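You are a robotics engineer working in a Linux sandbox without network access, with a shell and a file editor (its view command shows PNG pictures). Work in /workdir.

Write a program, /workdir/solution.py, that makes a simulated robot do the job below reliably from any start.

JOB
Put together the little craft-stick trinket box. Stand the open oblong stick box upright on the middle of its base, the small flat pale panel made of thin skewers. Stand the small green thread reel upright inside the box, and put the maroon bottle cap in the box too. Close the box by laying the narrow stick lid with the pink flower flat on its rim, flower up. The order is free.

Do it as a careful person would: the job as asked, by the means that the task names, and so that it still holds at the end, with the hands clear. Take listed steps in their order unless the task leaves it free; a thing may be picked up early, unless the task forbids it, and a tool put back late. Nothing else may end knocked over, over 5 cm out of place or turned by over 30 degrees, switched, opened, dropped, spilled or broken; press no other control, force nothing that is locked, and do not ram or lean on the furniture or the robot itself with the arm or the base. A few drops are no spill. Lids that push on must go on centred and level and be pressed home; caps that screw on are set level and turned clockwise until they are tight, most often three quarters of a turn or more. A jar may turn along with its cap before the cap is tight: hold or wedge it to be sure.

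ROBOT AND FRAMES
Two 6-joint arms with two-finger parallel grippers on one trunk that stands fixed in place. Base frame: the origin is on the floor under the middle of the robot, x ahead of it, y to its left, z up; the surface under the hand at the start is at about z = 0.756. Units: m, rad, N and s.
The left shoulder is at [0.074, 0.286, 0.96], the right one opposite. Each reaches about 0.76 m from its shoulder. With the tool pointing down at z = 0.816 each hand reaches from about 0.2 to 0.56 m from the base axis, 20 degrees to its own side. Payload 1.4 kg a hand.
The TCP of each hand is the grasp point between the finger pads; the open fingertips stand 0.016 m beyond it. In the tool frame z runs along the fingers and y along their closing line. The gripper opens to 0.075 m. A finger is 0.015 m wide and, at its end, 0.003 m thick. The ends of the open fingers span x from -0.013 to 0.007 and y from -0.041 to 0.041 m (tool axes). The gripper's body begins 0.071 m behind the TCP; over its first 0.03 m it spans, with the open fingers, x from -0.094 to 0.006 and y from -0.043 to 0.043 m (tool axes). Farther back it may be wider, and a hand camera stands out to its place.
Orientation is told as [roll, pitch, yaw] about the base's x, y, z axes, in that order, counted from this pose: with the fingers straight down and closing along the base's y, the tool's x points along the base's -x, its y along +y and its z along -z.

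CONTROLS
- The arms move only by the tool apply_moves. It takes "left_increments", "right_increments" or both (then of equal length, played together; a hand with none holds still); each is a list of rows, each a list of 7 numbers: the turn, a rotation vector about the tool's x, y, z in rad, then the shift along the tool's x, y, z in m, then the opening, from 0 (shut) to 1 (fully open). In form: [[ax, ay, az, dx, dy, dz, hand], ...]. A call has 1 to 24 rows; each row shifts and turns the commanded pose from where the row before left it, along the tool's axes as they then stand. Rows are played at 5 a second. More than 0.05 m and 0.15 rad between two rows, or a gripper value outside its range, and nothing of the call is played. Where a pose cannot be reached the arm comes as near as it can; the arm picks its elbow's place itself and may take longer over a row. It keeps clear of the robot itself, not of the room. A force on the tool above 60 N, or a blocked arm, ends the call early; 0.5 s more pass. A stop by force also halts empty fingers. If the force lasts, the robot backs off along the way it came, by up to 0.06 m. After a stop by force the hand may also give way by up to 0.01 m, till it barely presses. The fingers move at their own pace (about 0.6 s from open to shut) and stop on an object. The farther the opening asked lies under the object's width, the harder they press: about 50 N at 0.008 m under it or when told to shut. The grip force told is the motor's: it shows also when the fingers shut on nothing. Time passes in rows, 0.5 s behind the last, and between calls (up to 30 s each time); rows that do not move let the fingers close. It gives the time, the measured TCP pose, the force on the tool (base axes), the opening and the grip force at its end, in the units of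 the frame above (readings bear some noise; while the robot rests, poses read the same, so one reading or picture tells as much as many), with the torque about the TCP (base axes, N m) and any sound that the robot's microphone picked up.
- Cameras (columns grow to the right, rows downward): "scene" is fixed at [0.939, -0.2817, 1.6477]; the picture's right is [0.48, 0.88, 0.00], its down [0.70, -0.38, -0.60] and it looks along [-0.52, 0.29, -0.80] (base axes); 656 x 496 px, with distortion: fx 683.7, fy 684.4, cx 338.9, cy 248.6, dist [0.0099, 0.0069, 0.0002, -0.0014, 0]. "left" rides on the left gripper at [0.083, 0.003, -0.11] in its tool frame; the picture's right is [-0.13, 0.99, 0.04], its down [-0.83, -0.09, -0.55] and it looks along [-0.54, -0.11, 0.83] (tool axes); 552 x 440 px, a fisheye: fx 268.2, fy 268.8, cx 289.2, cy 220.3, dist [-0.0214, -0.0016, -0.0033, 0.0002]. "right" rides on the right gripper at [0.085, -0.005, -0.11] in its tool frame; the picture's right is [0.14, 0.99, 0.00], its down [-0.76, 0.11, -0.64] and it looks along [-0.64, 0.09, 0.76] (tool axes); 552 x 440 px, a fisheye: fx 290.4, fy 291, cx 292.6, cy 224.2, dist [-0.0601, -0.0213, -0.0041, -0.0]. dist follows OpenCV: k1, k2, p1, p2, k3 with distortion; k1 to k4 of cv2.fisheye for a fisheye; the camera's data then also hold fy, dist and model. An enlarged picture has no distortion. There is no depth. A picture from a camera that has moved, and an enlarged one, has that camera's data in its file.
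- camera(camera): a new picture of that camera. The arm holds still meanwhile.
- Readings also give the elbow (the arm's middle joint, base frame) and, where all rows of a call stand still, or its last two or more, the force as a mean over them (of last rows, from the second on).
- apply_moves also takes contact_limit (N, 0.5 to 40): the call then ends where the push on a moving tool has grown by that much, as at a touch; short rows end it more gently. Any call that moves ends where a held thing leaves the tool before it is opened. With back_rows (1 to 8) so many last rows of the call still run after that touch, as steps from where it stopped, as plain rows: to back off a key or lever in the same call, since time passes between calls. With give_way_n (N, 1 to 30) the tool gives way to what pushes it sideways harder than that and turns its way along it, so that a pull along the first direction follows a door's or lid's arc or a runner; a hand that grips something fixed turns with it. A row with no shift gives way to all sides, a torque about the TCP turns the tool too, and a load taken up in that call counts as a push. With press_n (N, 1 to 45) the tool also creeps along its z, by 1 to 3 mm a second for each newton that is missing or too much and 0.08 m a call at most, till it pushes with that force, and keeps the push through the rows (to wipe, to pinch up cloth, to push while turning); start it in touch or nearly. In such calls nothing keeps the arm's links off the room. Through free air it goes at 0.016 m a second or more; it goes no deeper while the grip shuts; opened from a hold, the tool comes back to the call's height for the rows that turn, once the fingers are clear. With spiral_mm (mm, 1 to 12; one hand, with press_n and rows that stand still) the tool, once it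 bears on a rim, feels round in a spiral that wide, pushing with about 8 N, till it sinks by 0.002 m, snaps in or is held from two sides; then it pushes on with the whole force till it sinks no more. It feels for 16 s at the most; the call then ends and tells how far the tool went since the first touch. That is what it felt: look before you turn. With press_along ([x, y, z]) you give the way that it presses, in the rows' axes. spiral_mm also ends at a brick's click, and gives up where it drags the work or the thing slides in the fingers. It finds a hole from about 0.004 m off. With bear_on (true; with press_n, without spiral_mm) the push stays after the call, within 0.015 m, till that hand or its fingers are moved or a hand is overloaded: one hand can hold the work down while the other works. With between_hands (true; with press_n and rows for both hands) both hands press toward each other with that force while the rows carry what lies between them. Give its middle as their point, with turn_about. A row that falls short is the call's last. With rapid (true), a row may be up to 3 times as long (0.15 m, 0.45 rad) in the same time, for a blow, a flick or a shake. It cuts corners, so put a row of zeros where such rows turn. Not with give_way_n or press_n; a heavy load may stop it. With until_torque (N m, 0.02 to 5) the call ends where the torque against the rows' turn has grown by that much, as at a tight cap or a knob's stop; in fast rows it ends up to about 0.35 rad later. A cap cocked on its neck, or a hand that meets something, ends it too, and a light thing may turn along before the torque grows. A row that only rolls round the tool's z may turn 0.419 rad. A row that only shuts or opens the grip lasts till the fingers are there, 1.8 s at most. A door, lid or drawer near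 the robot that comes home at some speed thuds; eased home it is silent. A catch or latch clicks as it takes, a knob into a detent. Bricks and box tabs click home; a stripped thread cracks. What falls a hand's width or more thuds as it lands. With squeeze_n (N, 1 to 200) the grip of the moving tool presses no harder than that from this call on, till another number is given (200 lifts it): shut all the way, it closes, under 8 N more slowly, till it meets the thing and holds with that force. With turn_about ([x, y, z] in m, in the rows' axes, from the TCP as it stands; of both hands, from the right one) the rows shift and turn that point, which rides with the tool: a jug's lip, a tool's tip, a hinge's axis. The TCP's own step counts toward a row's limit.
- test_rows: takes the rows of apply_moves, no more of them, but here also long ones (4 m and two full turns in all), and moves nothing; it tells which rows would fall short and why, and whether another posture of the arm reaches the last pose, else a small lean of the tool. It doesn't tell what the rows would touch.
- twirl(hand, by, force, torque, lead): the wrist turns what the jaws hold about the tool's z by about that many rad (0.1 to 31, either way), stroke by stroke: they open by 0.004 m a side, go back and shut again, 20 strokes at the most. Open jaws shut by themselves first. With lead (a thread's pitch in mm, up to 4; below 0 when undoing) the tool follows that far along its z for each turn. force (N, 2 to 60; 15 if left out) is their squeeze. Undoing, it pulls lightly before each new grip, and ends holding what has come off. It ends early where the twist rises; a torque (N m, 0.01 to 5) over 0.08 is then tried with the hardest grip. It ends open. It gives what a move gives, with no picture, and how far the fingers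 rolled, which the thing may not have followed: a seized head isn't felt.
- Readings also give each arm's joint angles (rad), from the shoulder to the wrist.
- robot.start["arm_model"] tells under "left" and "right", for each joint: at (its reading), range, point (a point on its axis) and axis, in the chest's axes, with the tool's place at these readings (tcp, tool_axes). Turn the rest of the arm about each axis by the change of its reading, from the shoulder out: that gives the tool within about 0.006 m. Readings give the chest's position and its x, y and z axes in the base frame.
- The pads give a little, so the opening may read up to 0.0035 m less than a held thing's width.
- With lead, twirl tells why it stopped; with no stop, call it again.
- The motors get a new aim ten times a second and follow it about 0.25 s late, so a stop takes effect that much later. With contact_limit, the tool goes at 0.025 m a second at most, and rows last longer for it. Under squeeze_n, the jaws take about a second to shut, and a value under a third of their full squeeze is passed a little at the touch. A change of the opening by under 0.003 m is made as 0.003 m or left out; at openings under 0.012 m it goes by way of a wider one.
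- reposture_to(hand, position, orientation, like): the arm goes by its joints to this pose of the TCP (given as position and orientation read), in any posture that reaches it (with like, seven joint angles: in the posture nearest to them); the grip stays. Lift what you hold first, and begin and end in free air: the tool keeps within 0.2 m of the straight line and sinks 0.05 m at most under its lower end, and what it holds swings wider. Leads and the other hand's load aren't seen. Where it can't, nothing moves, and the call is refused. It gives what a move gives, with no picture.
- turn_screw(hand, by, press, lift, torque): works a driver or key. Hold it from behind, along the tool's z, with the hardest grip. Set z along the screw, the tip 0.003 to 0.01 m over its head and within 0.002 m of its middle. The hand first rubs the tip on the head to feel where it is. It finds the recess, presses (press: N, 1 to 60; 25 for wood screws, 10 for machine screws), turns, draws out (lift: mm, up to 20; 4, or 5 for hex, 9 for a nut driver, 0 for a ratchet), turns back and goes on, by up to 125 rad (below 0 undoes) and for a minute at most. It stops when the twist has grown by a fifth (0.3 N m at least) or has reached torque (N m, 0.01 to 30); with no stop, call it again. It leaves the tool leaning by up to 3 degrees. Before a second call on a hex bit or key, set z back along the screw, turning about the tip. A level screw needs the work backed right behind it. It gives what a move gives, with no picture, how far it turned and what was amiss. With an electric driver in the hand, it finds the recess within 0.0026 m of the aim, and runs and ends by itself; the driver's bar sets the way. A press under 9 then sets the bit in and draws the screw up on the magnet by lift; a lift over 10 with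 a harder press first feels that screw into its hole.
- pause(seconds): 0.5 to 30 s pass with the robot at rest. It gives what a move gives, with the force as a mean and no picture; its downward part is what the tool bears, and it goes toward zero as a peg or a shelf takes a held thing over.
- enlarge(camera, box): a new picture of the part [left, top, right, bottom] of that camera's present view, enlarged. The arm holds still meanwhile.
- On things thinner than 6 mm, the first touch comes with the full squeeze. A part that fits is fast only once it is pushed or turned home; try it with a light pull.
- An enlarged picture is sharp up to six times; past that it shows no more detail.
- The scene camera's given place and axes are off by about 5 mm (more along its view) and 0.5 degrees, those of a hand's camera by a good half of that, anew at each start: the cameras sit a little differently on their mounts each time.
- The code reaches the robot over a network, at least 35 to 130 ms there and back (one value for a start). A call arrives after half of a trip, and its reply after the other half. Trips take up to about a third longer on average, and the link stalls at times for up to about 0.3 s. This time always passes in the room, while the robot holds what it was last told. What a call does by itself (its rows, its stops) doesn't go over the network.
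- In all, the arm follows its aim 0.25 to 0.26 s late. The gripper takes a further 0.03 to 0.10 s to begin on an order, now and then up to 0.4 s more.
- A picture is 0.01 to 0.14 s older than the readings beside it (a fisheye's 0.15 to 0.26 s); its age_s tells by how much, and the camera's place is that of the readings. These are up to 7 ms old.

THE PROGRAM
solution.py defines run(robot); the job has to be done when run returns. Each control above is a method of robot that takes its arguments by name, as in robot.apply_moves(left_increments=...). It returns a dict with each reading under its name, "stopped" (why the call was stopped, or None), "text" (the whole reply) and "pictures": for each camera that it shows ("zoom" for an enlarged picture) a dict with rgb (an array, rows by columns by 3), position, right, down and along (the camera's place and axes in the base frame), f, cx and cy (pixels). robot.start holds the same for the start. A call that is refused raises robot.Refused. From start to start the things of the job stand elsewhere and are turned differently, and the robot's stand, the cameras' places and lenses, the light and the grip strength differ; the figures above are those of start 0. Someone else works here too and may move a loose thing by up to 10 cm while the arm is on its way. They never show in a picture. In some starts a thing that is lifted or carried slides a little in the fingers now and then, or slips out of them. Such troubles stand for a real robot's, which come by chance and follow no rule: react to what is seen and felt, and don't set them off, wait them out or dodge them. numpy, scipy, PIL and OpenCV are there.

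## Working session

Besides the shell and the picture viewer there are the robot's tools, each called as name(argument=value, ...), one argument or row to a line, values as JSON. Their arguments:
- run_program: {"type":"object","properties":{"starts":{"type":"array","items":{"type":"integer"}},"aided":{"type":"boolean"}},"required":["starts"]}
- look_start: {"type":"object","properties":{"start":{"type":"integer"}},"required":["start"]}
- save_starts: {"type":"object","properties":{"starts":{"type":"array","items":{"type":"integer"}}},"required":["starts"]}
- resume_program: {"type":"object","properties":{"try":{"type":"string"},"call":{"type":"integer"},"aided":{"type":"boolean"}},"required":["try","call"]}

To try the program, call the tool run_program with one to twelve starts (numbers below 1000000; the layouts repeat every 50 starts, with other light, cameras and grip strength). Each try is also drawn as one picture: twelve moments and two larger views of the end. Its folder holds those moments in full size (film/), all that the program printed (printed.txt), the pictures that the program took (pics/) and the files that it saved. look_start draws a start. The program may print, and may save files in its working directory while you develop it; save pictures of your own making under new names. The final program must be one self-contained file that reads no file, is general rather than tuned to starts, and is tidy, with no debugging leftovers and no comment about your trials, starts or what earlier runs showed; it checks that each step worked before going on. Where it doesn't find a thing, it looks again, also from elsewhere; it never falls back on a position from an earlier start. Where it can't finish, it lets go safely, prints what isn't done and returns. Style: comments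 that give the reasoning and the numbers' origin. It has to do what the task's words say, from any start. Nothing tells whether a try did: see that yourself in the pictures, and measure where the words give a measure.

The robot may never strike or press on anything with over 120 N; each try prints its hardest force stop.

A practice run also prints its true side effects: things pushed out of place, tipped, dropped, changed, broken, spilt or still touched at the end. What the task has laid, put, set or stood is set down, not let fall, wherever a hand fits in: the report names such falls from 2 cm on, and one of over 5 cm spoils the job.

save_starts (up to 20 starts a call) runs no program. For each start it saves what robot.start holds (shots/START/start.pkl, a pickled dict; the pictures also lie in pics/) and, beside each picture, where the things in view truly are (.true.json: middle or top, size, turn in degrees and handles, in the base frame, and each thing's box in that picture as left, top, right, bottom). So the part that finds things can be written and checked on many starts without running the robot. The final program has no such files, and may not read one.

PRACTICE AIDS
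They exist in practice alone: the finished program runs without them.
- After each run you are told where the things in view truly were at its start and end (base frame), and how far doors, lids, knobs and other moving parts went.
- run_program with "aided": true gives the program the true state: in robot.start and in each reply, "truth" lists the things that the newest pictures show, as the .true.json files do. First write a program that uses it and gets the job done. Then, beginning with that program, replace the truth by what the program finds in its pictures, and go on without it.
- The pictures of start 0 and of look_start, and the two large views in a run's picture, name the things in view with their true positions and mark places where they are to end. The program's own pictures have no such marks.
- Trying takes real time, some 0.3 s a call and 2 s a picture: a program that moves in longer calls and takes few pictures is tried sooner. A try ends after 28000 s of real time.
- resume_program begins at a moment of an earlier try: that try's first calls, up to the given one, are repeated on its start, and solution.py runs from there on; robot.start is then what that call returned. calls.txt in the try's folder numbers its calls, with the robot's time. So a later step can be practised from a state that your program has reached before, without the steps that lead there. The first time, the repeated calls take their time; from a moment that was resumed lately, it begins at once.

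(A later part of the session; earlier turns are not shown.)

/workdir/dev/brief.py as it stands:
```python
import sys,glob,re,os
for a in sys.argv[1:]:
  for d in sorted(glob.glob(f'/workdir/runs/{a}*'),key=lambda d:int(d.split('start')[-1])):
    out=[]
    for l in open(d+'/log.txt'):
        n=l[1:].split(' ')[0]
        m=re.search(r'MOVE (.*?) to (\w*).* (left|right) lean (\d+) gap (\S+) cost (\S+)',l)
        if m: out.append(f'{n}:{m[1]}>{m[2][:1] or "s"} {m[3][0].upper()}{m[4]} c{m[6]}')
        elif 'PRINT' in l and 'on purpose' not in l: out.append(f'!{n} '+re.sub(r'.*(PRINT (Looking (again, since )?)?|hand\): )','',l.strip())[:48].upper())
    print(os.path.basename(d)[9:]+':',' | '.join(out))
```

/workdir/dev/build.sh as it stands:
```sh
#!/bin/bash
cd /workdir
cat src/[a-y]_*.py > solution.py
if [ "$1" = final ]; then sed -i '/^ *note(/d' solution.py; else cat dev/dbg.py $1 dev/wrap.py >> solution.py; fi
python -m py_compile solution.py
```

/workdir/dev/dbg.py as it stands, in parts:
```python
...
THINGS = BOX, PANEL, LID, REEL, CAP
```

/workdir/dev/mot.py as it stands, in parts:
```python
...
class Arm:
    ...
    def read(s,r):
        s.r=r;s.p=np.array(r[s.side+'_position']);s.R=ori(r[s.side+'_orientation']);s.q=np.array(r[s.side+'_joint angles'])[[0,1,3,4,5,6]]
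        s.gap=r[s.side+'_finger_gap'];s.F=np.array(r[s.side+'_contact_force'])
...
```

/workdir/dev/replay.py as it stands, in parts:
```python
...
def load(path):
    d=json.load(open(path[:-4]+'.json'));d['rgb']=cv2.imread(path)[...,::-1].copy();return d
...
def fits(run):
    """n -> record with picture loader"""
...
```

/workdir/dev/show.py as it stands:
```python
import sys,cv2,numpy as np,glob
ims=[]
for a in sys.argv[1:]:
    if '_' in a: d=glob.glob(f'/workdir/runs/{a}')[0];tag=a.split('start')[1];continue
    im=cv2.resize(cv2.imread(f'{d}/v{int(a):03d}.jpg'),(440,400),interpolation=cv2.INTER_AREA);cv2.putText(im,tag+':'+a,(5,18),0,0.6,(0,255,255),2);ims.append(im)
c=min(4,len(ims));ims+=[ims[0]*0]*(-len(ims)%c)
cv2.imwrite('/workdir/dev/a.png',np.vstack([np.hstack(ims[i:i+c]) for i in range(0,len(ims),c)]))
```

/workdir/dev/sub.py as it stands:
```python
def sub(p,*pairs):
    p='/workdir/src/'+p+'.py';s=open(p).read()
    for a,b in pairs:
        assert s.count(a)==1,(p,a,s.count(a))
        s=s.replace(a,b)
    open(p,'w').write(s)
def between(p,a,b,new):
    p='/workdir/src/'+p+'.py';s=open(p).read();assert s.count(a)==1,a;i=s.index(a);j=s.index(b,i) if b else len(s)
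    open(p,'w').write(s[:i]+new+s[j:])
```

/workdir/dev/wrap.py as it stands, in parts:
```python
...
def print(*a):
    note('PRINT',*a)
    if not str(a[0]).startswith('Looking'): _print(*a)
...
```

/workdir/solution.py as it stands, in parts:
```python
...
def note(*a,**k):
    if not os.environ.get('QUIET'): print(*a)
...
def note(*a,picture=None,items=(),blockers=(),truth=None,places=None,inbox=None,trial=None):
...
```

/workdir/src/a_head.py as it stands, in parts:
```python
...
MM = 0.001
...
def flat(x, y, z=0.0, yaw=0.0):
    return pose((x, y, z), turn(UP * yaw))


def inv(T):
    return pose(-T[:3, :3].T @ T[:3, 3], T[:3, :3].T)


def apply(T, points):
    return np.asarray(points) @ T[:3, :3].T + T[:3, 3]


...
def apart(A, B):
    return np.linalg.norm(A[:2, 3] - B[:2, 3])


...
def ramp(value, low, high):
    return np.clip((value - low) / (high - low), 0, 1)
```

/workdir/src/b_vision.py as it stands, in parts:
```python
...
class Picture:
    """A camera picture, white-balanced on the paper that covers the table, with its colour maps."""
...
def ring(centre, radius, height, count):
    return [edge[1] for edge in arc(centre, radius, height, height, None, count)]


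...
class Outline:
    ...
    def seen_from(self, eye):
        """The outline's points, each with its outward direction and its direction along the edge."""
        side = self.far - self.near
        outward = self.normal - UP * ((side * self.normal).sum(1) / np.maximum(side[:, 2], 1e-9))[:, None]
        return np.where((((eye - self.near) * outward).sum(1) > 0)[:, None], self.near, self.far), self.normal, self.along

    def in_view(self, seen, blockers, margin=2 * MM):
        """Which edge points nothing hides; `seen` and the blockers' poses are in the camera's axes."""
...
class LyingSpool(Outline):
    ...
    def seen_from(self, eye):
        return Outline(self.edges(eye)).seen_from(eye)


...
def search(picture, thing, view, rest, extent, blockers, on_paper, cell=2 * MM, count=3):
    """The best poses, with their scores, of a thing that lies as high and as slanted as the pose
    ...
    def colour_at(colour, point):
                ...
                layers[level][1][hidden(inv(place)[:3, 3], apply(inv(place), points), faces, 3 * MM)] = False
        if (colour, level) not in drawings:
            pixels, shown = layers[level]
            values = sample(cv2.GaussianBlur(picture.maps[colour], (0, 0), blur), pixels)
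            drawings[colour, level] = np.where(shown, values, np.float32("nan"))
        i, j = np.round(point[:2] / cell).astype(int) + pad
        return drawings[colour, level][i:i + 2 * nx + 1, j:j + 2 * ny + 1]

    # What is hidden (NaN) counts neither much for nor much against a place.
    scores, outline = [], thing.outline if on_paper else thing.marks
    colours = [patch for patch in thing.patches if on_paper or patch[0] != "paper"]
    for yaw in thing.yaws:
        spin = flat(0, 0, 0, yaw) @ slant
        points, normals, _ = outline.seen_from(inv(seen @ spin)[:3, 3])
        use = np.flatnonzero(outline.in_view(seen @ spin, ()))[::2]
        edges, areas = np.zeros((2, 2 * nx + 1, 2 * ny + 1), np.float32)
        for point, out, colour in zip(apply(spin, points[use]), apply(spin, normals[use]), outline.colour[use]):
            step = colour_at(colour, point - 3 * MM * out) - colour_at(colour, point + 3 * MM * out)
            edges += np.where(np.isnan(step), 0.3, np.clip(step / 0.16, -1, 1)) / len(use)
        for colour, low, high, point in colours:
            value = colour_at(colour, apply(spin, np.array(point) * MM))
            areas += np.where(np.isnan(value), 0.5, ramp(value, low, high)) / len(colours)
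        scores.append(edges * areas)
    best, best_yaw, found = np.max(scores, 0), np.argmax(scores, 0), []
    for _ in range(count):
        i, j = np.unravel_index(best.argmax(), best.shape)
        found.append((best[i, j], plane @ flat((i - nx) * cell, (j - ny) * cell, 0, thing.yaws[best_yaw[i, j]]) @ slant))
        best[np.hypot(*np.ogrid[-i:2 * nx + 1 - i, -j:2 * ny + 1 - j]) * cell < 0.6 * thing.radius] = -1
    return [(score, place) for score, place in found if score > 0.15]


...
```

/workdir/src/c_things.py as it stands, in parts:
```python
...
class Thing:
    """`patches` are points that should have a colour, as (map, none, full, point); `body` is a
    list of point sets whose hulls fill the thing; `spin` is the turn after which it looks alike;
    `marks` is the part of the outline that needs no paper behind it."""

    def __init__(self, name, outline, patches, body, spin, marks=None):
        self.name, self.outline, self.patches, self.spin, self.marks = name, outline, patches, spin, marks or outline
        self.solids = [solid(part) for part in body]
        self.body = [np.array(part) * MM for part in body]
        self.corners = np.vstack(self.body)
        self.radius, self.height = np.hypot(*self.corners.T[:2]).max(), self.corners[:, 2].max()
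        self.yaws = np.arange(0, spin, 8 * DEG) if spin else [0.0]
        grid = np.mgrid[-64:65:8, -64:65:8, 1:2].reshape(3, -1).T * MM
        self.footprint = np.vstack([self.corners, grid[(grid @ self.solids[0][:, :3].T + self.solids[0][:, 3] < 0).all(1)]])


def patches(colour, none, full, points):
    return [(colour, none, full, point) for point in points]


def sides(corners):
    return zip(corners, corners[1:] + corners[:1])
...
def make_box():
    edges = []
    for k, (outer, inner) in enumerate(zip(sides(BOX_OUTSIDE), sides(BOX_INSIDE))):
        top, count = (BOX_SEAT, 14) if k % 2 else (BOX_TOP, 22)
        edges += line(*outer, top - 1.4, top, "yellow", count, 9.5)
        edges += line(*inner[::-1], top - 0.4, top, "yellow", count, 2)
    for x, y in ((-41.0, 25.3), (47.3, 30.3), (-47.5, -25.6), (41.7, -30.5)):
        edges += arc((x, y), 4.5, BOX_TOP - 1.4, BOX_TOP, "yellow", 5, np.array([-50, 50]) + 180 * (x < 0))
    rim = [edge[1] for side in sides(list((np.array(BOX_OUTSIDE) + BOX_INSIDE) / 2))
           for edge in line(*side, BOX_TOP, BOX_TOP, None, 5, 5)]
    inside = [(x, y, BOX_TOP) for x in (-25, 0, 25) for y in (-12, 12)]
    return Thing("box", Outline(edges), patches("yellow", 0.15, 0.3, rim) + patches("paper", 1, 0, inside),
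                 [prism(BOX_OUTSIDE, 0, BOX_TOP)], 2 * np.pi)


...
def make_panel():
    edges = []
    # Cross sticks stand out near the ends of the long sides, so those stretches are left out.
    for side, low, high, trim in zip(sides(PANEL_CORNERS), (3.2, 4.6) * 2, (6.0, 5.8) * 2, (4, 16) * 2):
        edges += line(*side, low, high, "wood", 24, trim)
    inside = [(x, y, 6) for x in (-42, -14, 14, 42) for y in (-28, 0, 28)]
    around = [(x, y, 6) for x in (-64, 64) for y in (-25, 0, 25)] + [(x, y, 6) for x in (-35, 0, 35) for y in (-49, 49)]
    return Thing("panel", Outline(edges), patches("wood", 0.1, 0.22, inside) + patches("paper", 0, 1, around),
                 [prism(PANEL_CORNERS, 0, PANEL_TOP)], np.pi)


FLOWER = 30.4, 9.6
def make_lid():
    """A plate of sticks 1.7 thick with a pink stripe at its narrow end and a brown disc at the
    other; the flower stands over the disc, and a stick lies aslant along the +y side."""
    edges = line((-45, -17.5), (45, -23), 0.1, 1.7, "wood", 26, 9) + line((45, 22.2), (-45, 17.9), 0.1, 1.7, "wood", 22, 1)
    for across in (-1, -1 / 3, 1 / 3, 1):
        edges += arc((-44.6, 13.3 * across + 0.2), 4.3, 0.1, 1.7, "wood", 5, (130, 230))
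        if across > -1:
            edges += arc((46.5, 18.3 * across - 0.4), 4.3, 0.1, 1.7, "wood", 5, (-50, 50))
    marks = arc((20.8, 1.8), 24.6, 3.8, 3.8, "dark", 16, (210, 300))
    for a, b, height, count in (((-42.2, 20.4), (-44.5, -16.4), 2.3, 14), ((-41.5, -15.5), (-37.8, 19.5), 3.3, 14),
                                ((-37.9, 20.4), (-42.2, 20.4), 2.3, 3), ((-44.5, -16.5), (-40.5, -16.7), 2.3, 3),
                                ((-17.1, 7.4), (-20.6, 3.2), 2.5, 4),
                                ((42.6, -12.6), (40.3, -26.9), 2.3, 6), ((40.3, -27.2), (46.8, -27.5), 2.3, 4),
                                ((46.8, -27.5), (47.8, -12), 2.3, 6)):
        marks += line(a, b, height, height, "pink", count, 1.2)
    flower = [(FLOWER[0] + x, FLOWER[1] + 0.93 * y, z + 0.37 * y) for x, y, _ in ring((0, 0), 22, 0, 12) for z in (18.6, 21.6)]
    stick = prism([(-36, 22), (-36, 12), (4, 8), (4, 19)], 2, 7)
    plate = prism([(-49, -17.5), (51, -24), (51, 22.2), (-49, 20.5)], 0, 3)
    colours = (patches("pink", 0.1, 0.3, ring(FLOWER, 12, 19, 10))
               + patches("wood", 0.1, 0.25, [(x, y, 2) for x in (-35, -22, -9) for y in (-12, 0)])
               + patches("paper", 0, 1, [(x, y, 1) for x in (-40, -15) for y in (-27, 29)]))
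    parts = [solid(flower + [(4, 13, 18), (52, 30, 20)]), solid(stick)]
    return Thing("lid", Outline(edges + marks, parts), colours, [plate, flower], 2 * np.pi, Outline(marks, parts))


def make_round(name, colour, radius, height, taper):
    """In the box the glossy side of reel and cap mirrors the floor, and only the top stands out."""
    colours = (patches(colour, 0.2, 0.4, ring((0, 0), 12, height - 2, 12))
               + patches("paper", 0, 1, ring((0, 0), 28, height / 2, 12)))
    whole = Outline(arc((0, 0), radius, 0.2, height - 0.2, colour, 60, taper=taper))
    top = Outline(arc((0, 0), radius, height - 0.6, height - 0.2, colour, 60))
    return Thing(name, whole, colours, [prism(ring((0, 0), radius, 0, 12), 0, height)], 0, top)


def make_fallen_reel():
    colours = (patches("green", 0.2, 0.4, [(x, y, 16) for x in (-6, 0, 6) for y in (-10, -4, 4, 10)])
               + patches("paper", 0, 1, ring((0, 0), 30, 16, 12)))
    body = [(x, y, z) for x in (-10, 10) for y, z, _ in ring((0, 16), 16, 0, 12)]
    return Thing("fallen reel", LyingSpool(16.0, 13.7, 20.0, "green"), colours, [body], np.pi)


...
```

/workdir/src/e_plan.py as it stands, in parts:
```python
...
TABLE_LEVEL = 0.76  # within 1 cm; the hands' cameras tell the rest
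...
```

```bash
cd /workdir && cp -r src dev/src_v5 && dev/build.sh final && grep -c "note(" solution.py; python dev/brief.py 029 | head -120
```

```text
0
19: 10:box>p R50 c12.0 | 87:cap>b L20 c2.5 | 209:reel>b L20 c4.1 | 331:box>p L0 c3.0 | 408:lid>b L20 c2.5 | !491 THE TRINKET BOX IS PUT TOGETHER.
20: 12:cap>b R40 c6.8 | !22 THAT IS TOO FAR FOR THE RIGHT ARM. | 34:cap>s L40 c8.2 | !50 THE CAP IS NO LONGER THERE. | 64:cap>s L30 c8.1 | 144:cap>b R40 c5.0 | 248:reel>b R20 c3.6 | 348:box>p R40 c3.4 | 424:lid>b R40 c5.9 | 513:lid>b R40 c6.7 | !520 THE LID IS NOT WHERE IT WAS. | 533:lid>b R50 c6.9 | !577 THE FINGERS DID NOT GET THE LID. | 591:lid>b R50 c13.2 | !617 THE LID IS NO LONGER THERE. | 630:lid>b R50 c14.0 | !661 THE LID IS NO LONGER THERE. | 673:lid>b R40 c13.7 | !680 THAT IS TOO FAR FOR THE RIGHT ARM. | 692:lid>b R50 c16.5 | !713 THE LID IS NO LONGER THERE. | 726:lid>b R50 c19.0 | !761 THE LID IS NO LONGER THERE. | 774:lid>b R50 c22.5 | !809 THE LID IS NO LONGER THERE. | 822:lid>s L50 c23.7 | !843 THE LID IS NO LONGER THERE. | 855:lid>b L50 c16.6 | !871 THE LID IS NO LONGER THERE. | 883:lid>b L50 c18.0 | !915 THE LID IS NO LONGER THERE. | 928:lid>b L50 c18.8 | !969 THE FINGERS DID NOT GET THE LID. | 982:lid>b L50 c39.5 | !1027 THE LID IS NO LONGER THERE. | !1040 NOT DONE: THE LID DOES NOT LIE FLAT ON THE BOX.
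21: 12:cap>s L0 c5.0 | 73:cap>b R20 c2.5 | !99 THE FINGERS DO NOT GET DOWN BESIDE THE CAP. | 108:cap>b R20 c8.9 | 233:reel>b R30 c6.7 | 332:box>p R50 c18.2 | !354 THE BOX IS NO LONGER THERE. | 374:box>p R50 c18.5 | !396 THE BOX IS NO LONGER THERE. | 415:box>p R50 c20.5 | !437 THAT IS TOO FAR FOR THE RIGHT ARM. | 457:box>p R50 c20.5 | !478 THE BOX IS NO LONGER THERE. | 498:box>p R50 c20.4 | !519 THE BOX IS NO LONGER THERE. | 539:box>s R20 c20.7 | 611:box>p R50 c18.2 | !634 THAT IS TOO FAR FOR THE RIGHT ARM. | 657:box>p R50 c18.6 | !680 THE BOX IS NO LONGER THERE. | 700:box>p R50 c19.7 | !722 THE BOX IS NO LONGER THERE. | 745:box>p R50 c20.6 | !775 THE BOX IS NO LONGER THERE. | 798:box>p R50 c21.1 | !817 THAT IS TOO FAR FOR THE RIGHT ARM. | 840:box>p R50 c21.8 | !861 THE BOX IS NO LONGER THERE. | 884:box>p R50 c22.2 | !903 THE BOX IS NO LONGER THERE. | 926:box>s R10 c24.2 | 1005:box>p R50 c22.4 | !1026 THE BOX IS NO LONGER THERE. | 1045:box>p R50 c24.1 | !1062 THAT IS TOO FAR FOR THE RIGHT ARM. | !1074 NOT DONE: THE BOX DOES NOT STAND ON THE MIDDLE O | !1074 NOT DONE: THE LID DOES NOT LIE FLAT ON THE BOX.
22: 8:box>p R0 c9.0 | 73:cap>b R20 c2.6 | 177:reel>b L30 c3.9 | 283:lid>b R10 c3.4 | !371 THE TRINKET BOX IS PUT TOGETHER.
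23: 10:cap>s L30 c6.3 | 76:cap>b R30 c3.3 | 210:reel>s L30 c6.7 | 299:reel>b R20 c3.6 | 413:box>p R30 c3.3 | 504:lid>b R30 c2.8 | !602 THE TRINKET BOX IS PUT TOGETHER.
24: 12:box>p R20 c12.5 | 72:cap>b R40 c4.9 | 192:reel>b R30 c4.2 | 308:lid>b R20 c3.7 | !400 THE TRINKET BOX IS PUT TOGETHER.
25: 10:box>s R20 c12.8 | 73:cap>b L20 c2.5 | 186:reel>b L30 c5.1 | 292:box>p R40 c3.5 | 373:box>p R40 c3.8 | 448:lid>b R40 c5.3 | !472 THE HELD THING LEFT THE TOOL; THE COMMANDED POSE | 498:lid>b R40 c5.6 | !585 THE TRINKET BOX IS PUT TOGETHER.
26: 12:box>s R20 c11.9 | 77:cap>b L20 c2.5 | 191:reel>b L20 c3.6 | 304:box>p L20 c3.0 | 397:lid>b L30 c3.3 | !477 THE TRINKET BOX IS PUT TOGETHER.
```

run_program(
  starts=[27],
)

```text
start 27: the program ran to its end; ended at 301 s after 396 calls; force stops 0; side effects: none; picture: runs/030_start27/film.png
truly, at the start (base frame, m): stick box middle [0.571, -0.28, 0.777], turned -118.0 degrees; middle of the skewer panel, across the skewers top [0.479, -0.113, 0.762], turned 16.0 degrees; green thread reel middle [0.548, 0.007, 0.765], turned -29.0 degrees; stick box top [0.569, -0.279, 0.764], turned -113.0 degrees; maroon bottle cap middle [0.447, 0.173, 0.761], turned -57.0 degrees; flower lid middle [0.384, -0.288, 0.768], turned 13.0 degrees; peg lever middle [0.496, 0.003, 0.765], turned to -0.0 degrees (shut 0.0, open 16.0); clamping peg middle [0.496, 0.01, 0.758], turned -93.0 degrees; skewer panel middle [0.479, -0.113, 0.758], turned 16.0 degrees
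truly, at the end (base frame, m): stick box middle [0.482, -0.11, 0.784], turned -80.0 degrees; green thread reel middle [0.484, -0.132, 0.781], turned 45.0 degrees; maroon bottle cap middle [0.472, -0.096, 0.777], turned -31.0 degrees; flower lid middle [0.48, -0.112, 0.82], turned -70.0 degrees; cotton rag middle [0.524, 0.657, 0.755], its own corners [[0.372, 0.784, 0.756], [0.393, 0.525, 0.757], [0.657, 0.539, 0.755], [0.638, 0.798, 0.757]], 100% lying open
truly, parts that move: peg lever turns from 0 (shut) to 16 (open) degrees: -0 at the start, -0 to -0 on the way, -0 at the end
The trinket box is put together.
```

```bash
cd /workdir && cat dev/seg.sh dev/ov.sh; sed -n 1,40p runs/029_start21/log.txt | cut -c1-200; grep -n "survey panel" runs/029_start21/log.txt | cut -c1-160 | head -8; cat dev/lib.py dev/replay.py
```

```text
#!/bin/bash
# part of a log: run from to [exclude regex]
awk -F'[[ ]' -v a=$2 -v b=$3 '$2>=a && $2<=b' /workdir/runs/$1/log.txt | grep -vE "${4:-NOTHING}" | sed -E 's/ +/ /g; s/\[ /[/g; s/esttilt/et/; s/\| true//; s/([0-9]\.[0-9][0-9])[0-9]{5,}/\1/g; s/^\[([0-9]+) [0-9]+s\]/\1/' | cut -c1-${5:-150}
#!/bin/bash
# overview of runs' logs
for d in /workdir/runs/$1*; do echo "== $(basename $d)"
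grep -E "MOVE|PRINT|inside|at seat|TEXT|bias.*True" $d/log.txt | sed -E 's/esttilt/et/; s/\| true//; s/ +/ /g; s/\[ /[/g; s/([0-9]\.[0-9])[0-9]{5,}/\1/g; s/^\[([0-9]+) [0-9]+s\]/\1/; s/PRINT (Looking again, since)?/!!/; s/ gap [0-9.]+ cost/ c/; s/at seat \[([^ ]+ [^ ]+ [^ ]+) [^]]*\]/seat \1/' | cut -c1-${2:-130}
done
[4 8s]   fit lid 0 0.83 [ 4.1 -6.8 12.2  0.1  0.1  1.7] #1
[5 8s]   fit box 0 0.97 [ 0.6 -5.3 10.5 -0.3  0.3  3.9] #2
[6 8s]   fit panel 0 0.71 [-0.1 -5.4  8.5 -0.8  0.2 -1.3] #3
[7 8s]   fit panel 0 0.3 [-0.4  0.1 -2.5 -0.1  0.  -0.2] #4
[8 8s]   fit panel 0 0.79 [ 0.6 -3.1  0.5 -0.   0.  -4.9] #5
[9 8s]   fit reel 0 1.0 [ 0.5 -5.6  4.3  0.   0.  -0. ] #6
[10 8s]   fit cap 0 0.78 [ 0.4  3.9 -6.3 -0.2  0.   0. ] #7
[11 8s]   fit cap 0 0.32 [-0.4 -1.5 -4.1 -0.  -0.   0. ] #8
[12 8s]   fit cap 0 0.33 [-1.7  2.8  1.7 -0.   0.  -0. ] #9
[12 8s] survey panel | true [501.9 -88.6 770. ] yaw 166 tilt 0 err [ 224.8 -412.3  -10. ] esttilt 0.0
[12 8s] survey box | true [ 555.7 -315.5  770. ] yaw 68 tilt 0 err [  8.9  -0.  -10. ] esttilt 0.0
[12 8s] survey lid | true [ 366. -229.  770.] yaw -6 tilt 0 err [  8.    7.9 -10. ] esttilt 0.0
[12 8s] survey reel | true [448. 121. 770.] yaw 24 tilt 0 err [ 12.1   3.4 -10. ] esttilt 0.0
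[12 8s] survey cap | true [527. 288. 770.] yaw 171 tilt 0 err [ 13.5   1.  -10. ] esttilt 0.0
[12 8s] fill plan: stay 35.7 move 35.6
[12 8s] MOVE cap to [40. -6.] left lean 0 gap 0.016 cost 5.0 [  2.  -16.5  19. ]
[15 32s] calibrate left [ 1.2 -1.5 -3.6] 1.0 #10
[16 32s]   search cap [(1.0, [-15.0, -8.0]), (0.5, [-6.0, -15.0]), (0.35, [-18.0, -20.0])] #11
[17 32s]   fit cap 0 0.88 [ 4.6  7.2 14.5 -0.3 -1.2  0. ] #12
[17 32s] look cap 1.0 | true [527. 288. 770.] yaw 171 tilt 0 err [ 3.4 -0.2  4.5] esttilt 0.0
[17 32s]   bias left [-10.1  -1.3  14.5] shift [-10.1  -1.3  14.5] False
[20 38s]   fit cap 0 0.9 [ 0.1  0.3  0.4 -0.4 -1.3 -0. ] #13
[20 38s] look cap 0.97 | true [527. 288. 770.] yaw 171 tilt 0 err [3.5 0.  4.9] esttilt 0.0
[20 38s]   miss [-13.2   0.7 -53.7  -0.2   0.7   0.6] press 0.7 stalls 0 lead [ 0.4 15.2 -3.8  2.1  0.   0.4] margins [54.3 19.1]
[22 40s]   fit cap 0 0.93 [-1.3  0.1 -0.1 -0.2 -1.4  0. ] #14
[22 40s] look cap 0.88 | true [527. 288. 770.] yaw 171 tilt 0 err [2.3 0.2 4.7] esttilt 0.0
[22 40s]   miss [ -1.5   0.2 -34.5  -0.5  -1.1  -0.1] press 1.1 stalls 0 lead [-0.4 15.4  7.1 -8.5  1.1 -6.3] margins [63.4 20. ]
[24 41s]   fit cap 0 0.92 [-0.6  0.  -0.3 -0.  -1.4  0. ] #15
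[24 41s] look cap 0.87 | true [527. 288. 770.] yaw 171 tilt 0 err [1.7 0.2 4.4] esttilt 0.0
[24 41s]   miss [ -0.3   0.3 -18.8  -0.4  -0.5  -0.1] press 0.8 stalls 0 lead [  0.5  12.8   9.4 -10.8   1.7  -5.4] margins [71.3 20. ]
[26 42s]   fit cap 0 0.94 [-1.8  0.3 -1.4  0.3 -1.4  0. ] #16
[26 42s] look cap 0.85 | true [527. 288. 770.] yaw 171 tilt 0 err [-0.1  0.5  3. ] esttilt 0.0
[26 42s]   miss [  0.7   0.6 -12.3  -0.4  -1.1  -0.5] press 0.5 stalls 0 lead [ 0.7 14.7 -1.7 -4.8 -0.  -0.8] margins [72.8 20.4]
[28 43s]   fit cap 0 0.94 [ 1.  -0.3  0.7 -0.3 -1.4  0. ] #17
[28 43s] look cap 0.83 | true [527. 288. 770.] yaw 171 tilt 0 err [0.9 0.2 3.7] esttilt 0.0
[28 43s]   miss [ 1.8 -0.  -5.3 -0.7 -1.5 -0.4] press 0.0 stalls 0 lead [ 1.5 12.7 -0.1 -9.8 -1.6 -0.9] margins [72.5 20.4]
[30 44s]   fit cap 0 0.92 [ 0.2 -0.1 -0.2  0.  -1.3  0. ] #18
[30 44s] look cap 0.85 | true [527. 288. 770.] yaw 171 tilt 0 err [1.1 0.1 3.6] esttilt 0.0
[30 44s]   miss [-3.3  0.6 -4.4 -0.5 -0.4 -0.4] press 1.6 stalls 1 lead [ 1.5 17.2  1.8 -1.1 -2.2 -1. ] margins [72.3 20.4]
[32 45s]   fit cap 0 0.94 [-1.7  0.4 -0.3 -0.  -1.2  0. ] #19
10:[12 8s] survey panel | true [501.9 -88.6 770. ] yaw 166 tilt 0 err [ 224.8 -412.3  -10. ] esttilt 0.0
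87:[73 78s] survey panel | true [501.9 -88.6 770. ] yaw 166 tilt 0 err [ 224.8 -412.3  -10. ] esttilt 0.0
138:[108 120s] survey panel | true [501.9 -88.6 770. ] yaw 166 tilt 0 err [ 224.8 -412.3  -10. ] esttilt 0.0
328:[228 201s] survey panel | true [501.9 -88.6 770. ] yaw 166 tilt 0 err [ 224.8 -412.3  -10. ] esttilt 0.0
461:[324 274s] survey panel | true [501.9 -88.6 770. ] yaw 166 tilt 0 err [ 224.8 -412.3  -10. ] esttilt 0.0
526:[366 315s] survey panel | true [501.9 -88.6 770. ] yaw 166 tilt 0 err [ 224.8 -412.3  -10. ] esttilt 0.0
584:[408 354s] survey panel | true [501.9 -88.6 770. ] yaw 166 tilt 0 err [ 224.8 -412.3  -10. ] esttilt 0.0
648:[449 388s] survey panel | true [501.9 -88.6 770. ] yaw 166 tilt 0 err [ 224.8 -412.3  -10. ] esttilt 0.0
import glob,pickle,json,time,sys,os
for _f in sorted(glob.glob('/workdir/src/[a-y]_*.py')): exec(compile(open(_f).read(),_f,'exec'))
exec(open('/workdir/dev/dbg.py').read())
exec(open('/workdir/dev/lib.py').read())
def load(path):
    d=json.load(open(path[:-4]+'.json'));d['rgb']=cv2.imread(path)[...,::-1].copy();return d
def index(run):
    return {(round(j['f'],1),round(j['cx'],1),round(j['cy'],1),tuple(np.round(j['position'],4))):f[:-5]+'.png' for f in sorted(glob.glob(f'/workdir/runs/{run}/pics/*.json')) for j in [json.load(open(f))] if 'f' in j}
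def fits(run):
    """n -> record with picture loader"""
    F=pickle.load(open(f'/workdir/runs/{run}/fits.pkl','rb'));files=sorted(glob.glob(f'/workdir/runs/{run}/pics/*_zoom.json'),key=lambda f:int(os.path.basename(f).split('_')[0]))
    calls=sorted({r['data']['call'] for r in F.values()});J=[json.load(open(f)) for f in files];k=0;m={}
    for c in calls:
        d=next(r['data'] for r in F.values() if r['data']['call']==c)
        while abs(J[k]['cx']-d['cx'])>.2 or abs(J[k]['cy']-d['cy'])>.2 or np.abs(np.subtract(J[k]['position'],d['position'])).max()>2e-4: k+=1
        m[c]=files[k][:-5]+'.png';k+=1
    for r in F.values(): r['path']=m[r['data']['call']]
    return F
class FakeScene:
    def __init__(s,run,n):
        fs=sorted(glob.glob(f'/workdir/runs/{run}/pics/*.png'),key=lambda f:int(os.path.basename(f).split('_')[0]))
        i=fs.index(f'/workdir/runs/{run}/pics/{n:03d}_scene.png');s.w=Picture(load(fs[i]));s.z=[]
        for f in fs[i+1:]:
            d=load(f)
            if 'zoom' not in f or np.linalg.norm(d['position']-s.w.pose[:3,3])>.01: break
            s.z.append(Picture(d))
    def whole(s): return s.w
    def close_up(s,points,margin):
        return min(s.z,key=lambda p:-p.shows(p.project(points),10).mean()*1000+np.linalg.norm(p.project(points).mean(0)-p.size/2))
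```

View /workdir/runs/030_start27/film.png

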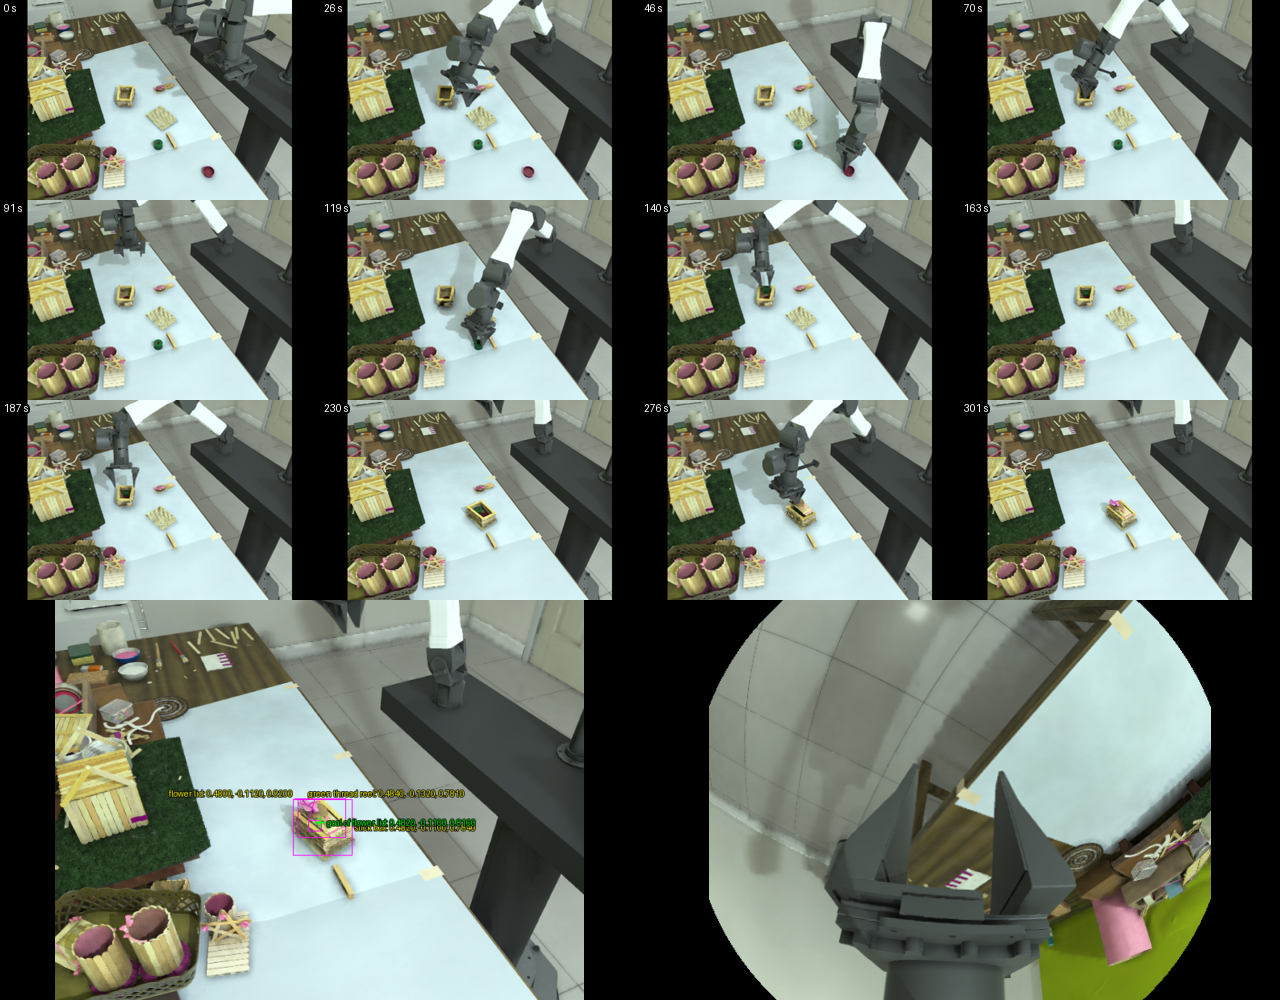

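```bash
cd /workdir && cat > dev/t19.py <<'EOF'
exec(open('/workdir/dev/replay.py').read())
# search scores on first survey pictures of runs (arms parked)
runs=sorted(glob.glob('/workdir/runs/02[5-9]_start*'))
for r in runs:
    fs=sorted(glob.glob(r+'/pics/*_scene.png'),key=lambda f:int(os.path.basename(f).split('_')[0]))
    F=pickle.load(open(r+'/fits.pkl','rb'))
    if not F: continue
    tr=F[min(F)]['truth']
    pic=Picture(load(fs[1] if '000_' in fs[0] else fs[0]));view=inv(pic.pose);out=[]
    for th in THINGS:
        c=search(pic,th,view,flat(.49,0,TABLE_LEVEL),(.25,.52),[],True)
        t=[s for s,p in c if th.name in tr and apart(p,tr[th.name])<.03];f=[s for s,p in c if th.name not in tr or apart(p,tr[th.name])>=.03]
        out.append(f'{th.name} {max(t,default=0):.2f}/{max(f,default=0):.2f}')
    print(os.path.basename(r),'  '.join(out),flush=True)
EOF
python dev/t19.py; python dev/show.py 029_start21 3 5
```

```text
026_start0 box 1.00/0.34  panel 1.00/0.70  lid 0.94/0.27  reel 1.00/0.44  cap 1.00/0.74
026_start1 box 1.00/0.25  panel 1.00/0.62  lid 0.93/0.24  reel 0.95/0.00  cap 1.00/0.78
026_start2 box 0.97/0.34  panel 1.00/0.58  lid 0.82/0.24  reel 1.00/0.36  cap 0.84/0.60
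026_start3 box 1.00/0.20  panel 0.98/0.75  lid 0.87/0.26  reel 0.98/0.00  cap 1.00/0.72
027_start10 box 0.99/0.33  panel 0.93/0.67  lid 0.69/0.31  reel 0.99/0.35  cap 1.00/0.75
027_start11 box 1.00/0.33  panel 0.99/0.70  lid 0.92/0.40  reel 0.95/0.37  cap 0.94/0.73
027_start12 box 0.95/0.26  panel 0.93/0.58  lid 0.96/0.22  reel 1.00/0.00  cap 1.00/0.81
027_start13 box 0.99/0.39  panel 1.00/0.73  lid 0.98/0.24  reel 1.00/0.35  cap 1.00/0.80
027_start5 box 0.92/0.30  panel 0.98/0.62  lid 0.89/0.31  reel 1.00/0.44  cap 1.00/0.80
027_start6 box 0.92/0.53  panel 0.99/0.79  lid 0.69/0.18  reel 1.00/0.00  cap 1.00/0.55
027_start7 box 0.99/0.21  panel 0.96/0.60  lid 0.97/0.27  reel 0.95/0.00  cap 1.00/0.74
027_start9 box 1.00/0.31  panel 0.84/0.79  lid 0.90/0.25  reel 1.00/0.43  cap 1.00/0.61
028_start14 box 0.91/0.31  panel 1.00/0.65  lid 0.88/0.23  reel 1.00/0.33  cap 1.00/0.61
028_start15 box 0.00/0.91  panel 0.98/0.67  lid 0.00/0.64  reel 1.00/0.40  cap 0.97/0.76
028_start16 box 0.94/0.38  panel 1.00/0.66  lid 0.92/0.27  reel 1.00/0.38  cap 1.00/0.60
028_start17 box 1.00/0.30  panel 0.97/0.71  lid 0.93/0.29  reel 0.97/0.00  cap 0.00/0.99
028_start18 box 0.99/0.26  panel 1.00/0.71  lid 0.92/0.27  reel 0.99/0.00  cap 0.99/0.73
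028_start19 box 1.00/0.26  panel 1.00/0.69  lid 0.95/0.21  reel 1.00/0.00  cap 1.00/0.70
029_start19 box 1.00/0.26  panel 1.00/0.69  lid 0.95/0.21  reel 1.00/0.00  cap 1.00/0.70
029_start20 box 1.00/0.26  panel 1.00/0.81  lid 0.93/0.25  reel 1.00/0.00  cap 1.00/0.67
029_start21 box 0.96/0.25  panel 1.00/0.72  lid 0.76/0.34  reel 1.00/0.00  cap 0.87/0.79
029_start22 box 1.00/0.40  panel 0.97/0.77  lid 0.81/0.27  reel 1.00/0.39  cap 1.00/0.59
029_start23 box 0.92/0.32  panel 1.00/0.68  lid 0.80/0.27  reel 1.00/0.00  cap 1.00/0.76
029_start24 box 0.99/0.29  panel 0.99/0.66  lid 0.78/0.28  reel 0.93/0.00  cap 0.99/0.67
029_start25 box 0.99/0.35  panel 0.95/0.63  lid 0.59/0.22  reel 1.00/0.35  cap 1.00/0.69
029_start26 box 1.00/0.37  panel 0.99/0.76  lid 0.95/0.32  reel 0.96/0.00  cap 1.00/0.73
```

View /workdir/dev/a.png

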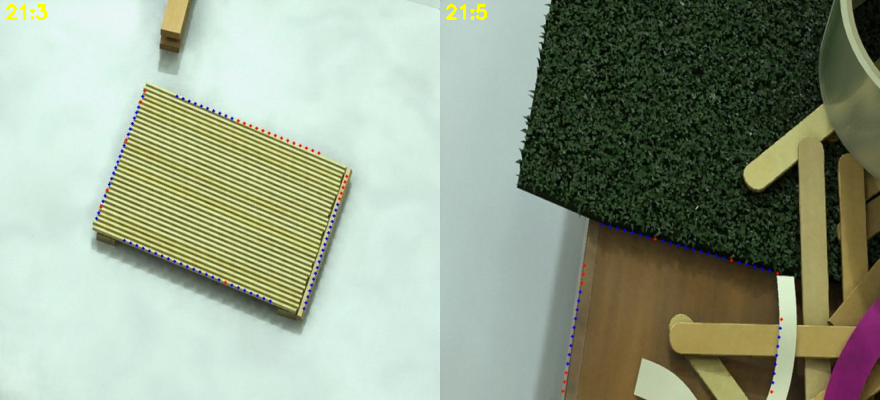

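```bash
cd /workdir && cat > /tmp/e.py <<'EOF'
exec(open('/workdir/dev/sub.py').read())
between('b_vision','''    # What is hidden (NaN) counts''','''    best, best_yaw, found''','''    # What is hidden (NaN) counts neither much for nor much against a place. The edges and each
    # group of patches are factors of the score, so none of them can make up for another.
    scores, outline = [], thing.outline if on_paper else thing.marks
    for yaw in thing.yaws:
        spin = flat(0, 0, 0, yaw) @ slant
        points, normals, _ = outline.seen_from(inv(seen @ spin)[:3, 3])
        use = np.flatnonzero(outline.in_view(seen @ spin, ()))[::2]
        score = np.zeros((2 * nx + 1, 2 * ny + 1), np.float32)
        for point, out, colour in zip(apply(spin, points[use]), apply(spin, normals[use]), outline.colour[use]):
            step = colour_at(colour, point - 3 * MM * out) - colour_at(colour, point + 3 * MM * out)
            score += np.where(np.isnan(step), 0.3, np.clip(step / 0.16, -1, 1)) / len(use)
        for colour, none, full, points in thing.patches:
            if on_paper or colour != "paper":
                values = np.array([colour_at(colour, point) for point in apply(spin, np.array(points) * MM)])
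                score *= np.where(np.isnan(values), 0.7, ramp(values, none, full)).mean(0)
        scores.append(score)
''')
sub('c_things',('''def patches(colour, none, full, points):
    return [(colour, none, full, point) for point in points]


''',''),
('`patches` are points that should have a colour, as (map, none, full, point)','`patches` are points that should have a colour, as (map, none, full, points)'),
('patches("yellow", 0.15, 0.3, rim) + patches("paper", 1, 0, inside)','[("yellow", 0.15, 0.3, rim), ("paper", 1, 0, inside)]'),
('patches("wood", 0.1, 0.22, inside) + patches("paper", 0, 1, around)','[("wood", 0.1, 0.22, inside), ("paper", 0, 1, around)]'),
('''    colours = (patches("pink", 0.1, 0.3, ring(FLOWER, 12, 19, 10))
               + patches("wood", 0.1, 0.25, [(x, y, 2) for x in (-35, -22, -9) for y in (-12, 0)])
               + patches("paper", 0, 1, [(x, y, 1) for x in (-40, -15) for y in (-27, 29)]))''','''    colours = [("pink", 0.1, 0.3, ring(FLOWER, 12, 19, 10)),
               ("wood", 0.1, 0.25, [(x, y, 2) for x in (-35, -22, -9) for y in (-12, 0)]),
               ("paper", 0, 1, [(x, y, 1) for x in (-40, -15) for y in (-27, 29)])]'''),
('''    colours = (patches(colour, 0.2, 0.4, ring((0, 0), 12, height - 2, 12))
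               + patches("paper", 0, 1, ring((0, 0), 28, height / 2, 12)))''','''    colours = [(colour, 0.2, 0.4, ring((0, 0), 12, height - 2, 12)), ("paper", 0, 1, ring((0, 0), 28, height / 2, 12))]'''),
('''    colours = (patches("green", 0.2, 0.4, [(x, y, 16) for x in (-6, 0, 6) for y in (-10, -4, 4, 10)])
               + patches("paper", 0, 1, ring((0, 0), 30, 16, 12)))''','''    colours = [("green", 0.2, 0.4, [(x, y, 16) for x in (-6, 0, 6) for y in (-10, -4, 4, 10)]),
               ("paper", 0, 1, ring((0, 0), 30, 16, 12))]'''))
EOF
cat dev/sub.py; python /tmp/e.py && sed -n '/^def search/,/^class Edges/p' src/b_vision.py | tail -32 && python dev/t19.py
```

```text
def sub(p,*pairs):
    p='/workdir/src/'+p+'.py';s=open(p).read()
    for a,b in pairs:
        assert s.count(a)==1,(p,a,s.count(a))
        s=s.replace(a,b)
    open(p,'w').write(s)
def between(p,a,b,new):
    p='/workdir/src/'+p+'.py';s=open(p).read();assert s.count(a)==1,a;i=s.index(a);j=s.index(b,i) if b else len(s)
    open(p,'w').write(s[:i]+new+s[j:])
        if (colour, level) not in drawings:
            pixels, shown = layers[level]
            values = sample(cv2.GaussianBlur(picture.maps[colour], (0, 0), blur), pixels)
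            drawings[colour, level] = np.where(shown, values, np.float32("nan"))
        i, j = np.round(point[:2] / cell).astype(int) + pad
        return drawings[colour, level][i:i + 2 * nx + 1, j:j + 2 * ny + 1]

    # What is hidden (NaN) counts neither much for nor much against a place. The edges and each
    # group of patches are factors of the score, so none of them can make up for another.
    scores, outline = [], thing.outline if on_paper else thing.marks
    for yaw in thing.yaws:
        spin = flat(0, 0, 0, yaw) @ slant
        points, normals, _ = outline.seen_from(inv(seen @ spin)[:3, 3])
        use = np.flatnonzero(outline.in_view(seen @ spin, ()))[::2]
        score = np.zeros((2 * nx + 1, 2 * ny + 1), np.float32)
        for point, out, colour in zip(apply(spin, points[use]), apply(spin, normals[use]), outline.colour[use]):
            step = colour_at(colour, point - 3 * MM * out) - colour_at(colour, point + 3 * MM * out)
            score += np.where(np.isnan(step), 0.3, np.clip(step / 0.16, -1, 1)) / len(use)
        for colour, none, full, points in thing.patches:
            if on_paper or colour != "paper":
                values = np.array([colour_at(colour, point) for point in apply(spin, np.array(points) * MM)])
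                score *= np.where(np.isnan(values), 0.7, ramp(values, none, full)).mean(0)
        scores.append(score)
    best, best_yaw, found = np.max(scores, 0), np.argmax(scores, 0), []
    for _ in range(count):
        i, j = np.unravel_index(best.argmax(), best.shape)
        found.append((best[i, j], plane @ flat((i - nx) * cell, (j - ny) * cell, 0, thing.yaws[best_yaw[i, j]]) @ slant))
        best[np.hypot(*np.ogrid[-i:2 * nx + 1 - i, -j:2 * ny + 1 - j]) * cell < 0.6 * thing.radius] = -1
    return [(score, place) for score, place in found if score > 0.15]


class Edges:
026_start0 box 1.00/0.31  panel 1.00/0.67  lid 0.93/0.19  reel 1.00/0.40  cap 1.00/0.56
026_start1 box 1.00/0.20  panel 1.00/0.47  lid 0.93/0.17  reel 0.90/0.00  cap 1.00/0.60
026_start2 box 0.97/0.34  panel 1.00/0.44  lid 0.81/0.00  reel 1.00/0.00  cap 0.70/0.45
026_start3 box 1.00/0.16  panel 0.98/0.63  lid 0.86/0.16  reel 0.96/0.00  cap 1.00/0.50
027_start10 box 0.99/0.29  panel 0.93/0.59  lid 0.69/0.16  reel 0.98/0.00  cap 1.00/0.56
027_start11 box 1.00/0.32  panel 0.99/0.55  lid 0.92/0.28  reel 0.89/0.26  cap 0.88/0.59
027_start12 box 0.95/0.22  panel 0.93/0.50  lid 0.96/0.16  reel 1.00/0.24  cap 1.00/0.66
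027_start13 box 0.99/0.38  panel 1.00/0.67  lid 0.97/0.18  reel 1.00/0.24  cap 1.00/0.66
027_start5 box 0.92/0.29  panel 0.98/0.50  lid 0.83/0.00  reel 1.00/0.00  cap 1.00/0.67
027_start6 box 0.92/0.47  panel 0.99/0.69  lid 0.57/0.00  reel 1.00/0.00  cap 1.00/0.35
027_start7 box 0.99/0.17  panel 0.96/0.52  lid 0.97/0.19  reel 0.89/0.00  cap 0.99/0.53
027_start9 box 1.00/0.29  panel 0.77/0.75  lid 0.87/0.00  reel 1.00/0.29  cap 1.00/0.48
028_start14 box 0.91/0.25  panel 1.00/0.56  lid 0.82/0.16  reel 1.00/0.20  cap 1.00/0.60
028_start15 box 0.00/0.91  panel 0.98/0.58  lid 0.00/0.59  reel 1.00/0.25  cap 0.93/0.66
028_start16 box 0.94/0.36  panel 1.00/0.56  lid 0.92/0.19  reel 1.00/0.00  cap 1.00/0.44
028_start17 box 1.00/0.28  panel 0.97/0.64  lid 0.93/0.17  reel 0.94/0.00  cap 0.00/0.98
028_start18 box 0.99/0.24  panel 1.00/0.60  lid 0.92/0.16  reel 0.99/0.00  cap 0.98/0.53
028_start19 box 1.00/0.24  panel 1.00/0.61  lid 0.92/0.00  reel 1.00/0.00  cap 1.00/0.54
029_start19 box 1.00/0.24  panel 1.00/0.61  lid 0.91/0.00  reel 1.00/0.00  cap 1.00/0.54
029_start20 box 1.00/0.23  panel 1.00/0.81  lid 0.93/0.16  reel 1.00/0.00  cap 1.00/0.52
029_start21 box 0.96/0.23  panel 1.00/0.63  lid 0.76/0.23  reel 0.99/0.00  cap 0.73/0.61
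029_start22 box 1.00/0.41  panel 0.97/0.66  lid 0.79/0.21  reel 1.00/0.33  cap 1.00/0.46
029_start23 box 0.92/0.32  panel 1.00/0.58  lid 0.73/0.23  reel 1.00/0.00  cap 1.00/0.56
029_start24 box 0.99/0.22  panel 0.99/0.52  lid 0.52/0.17  reel 0.86/0.00  cap 0.98/0.45
029_start25 box 0.99/0.33  panel 0.95/0.50  lid 0.40/0.15  reel 1.00/0.00  cap 1.00/0.50
029_start26 box 1.00/0.36  panel 0.99/0.59  lid 0.95/0.27  reel 0.92/0.00  cap 0.99/0.60
```

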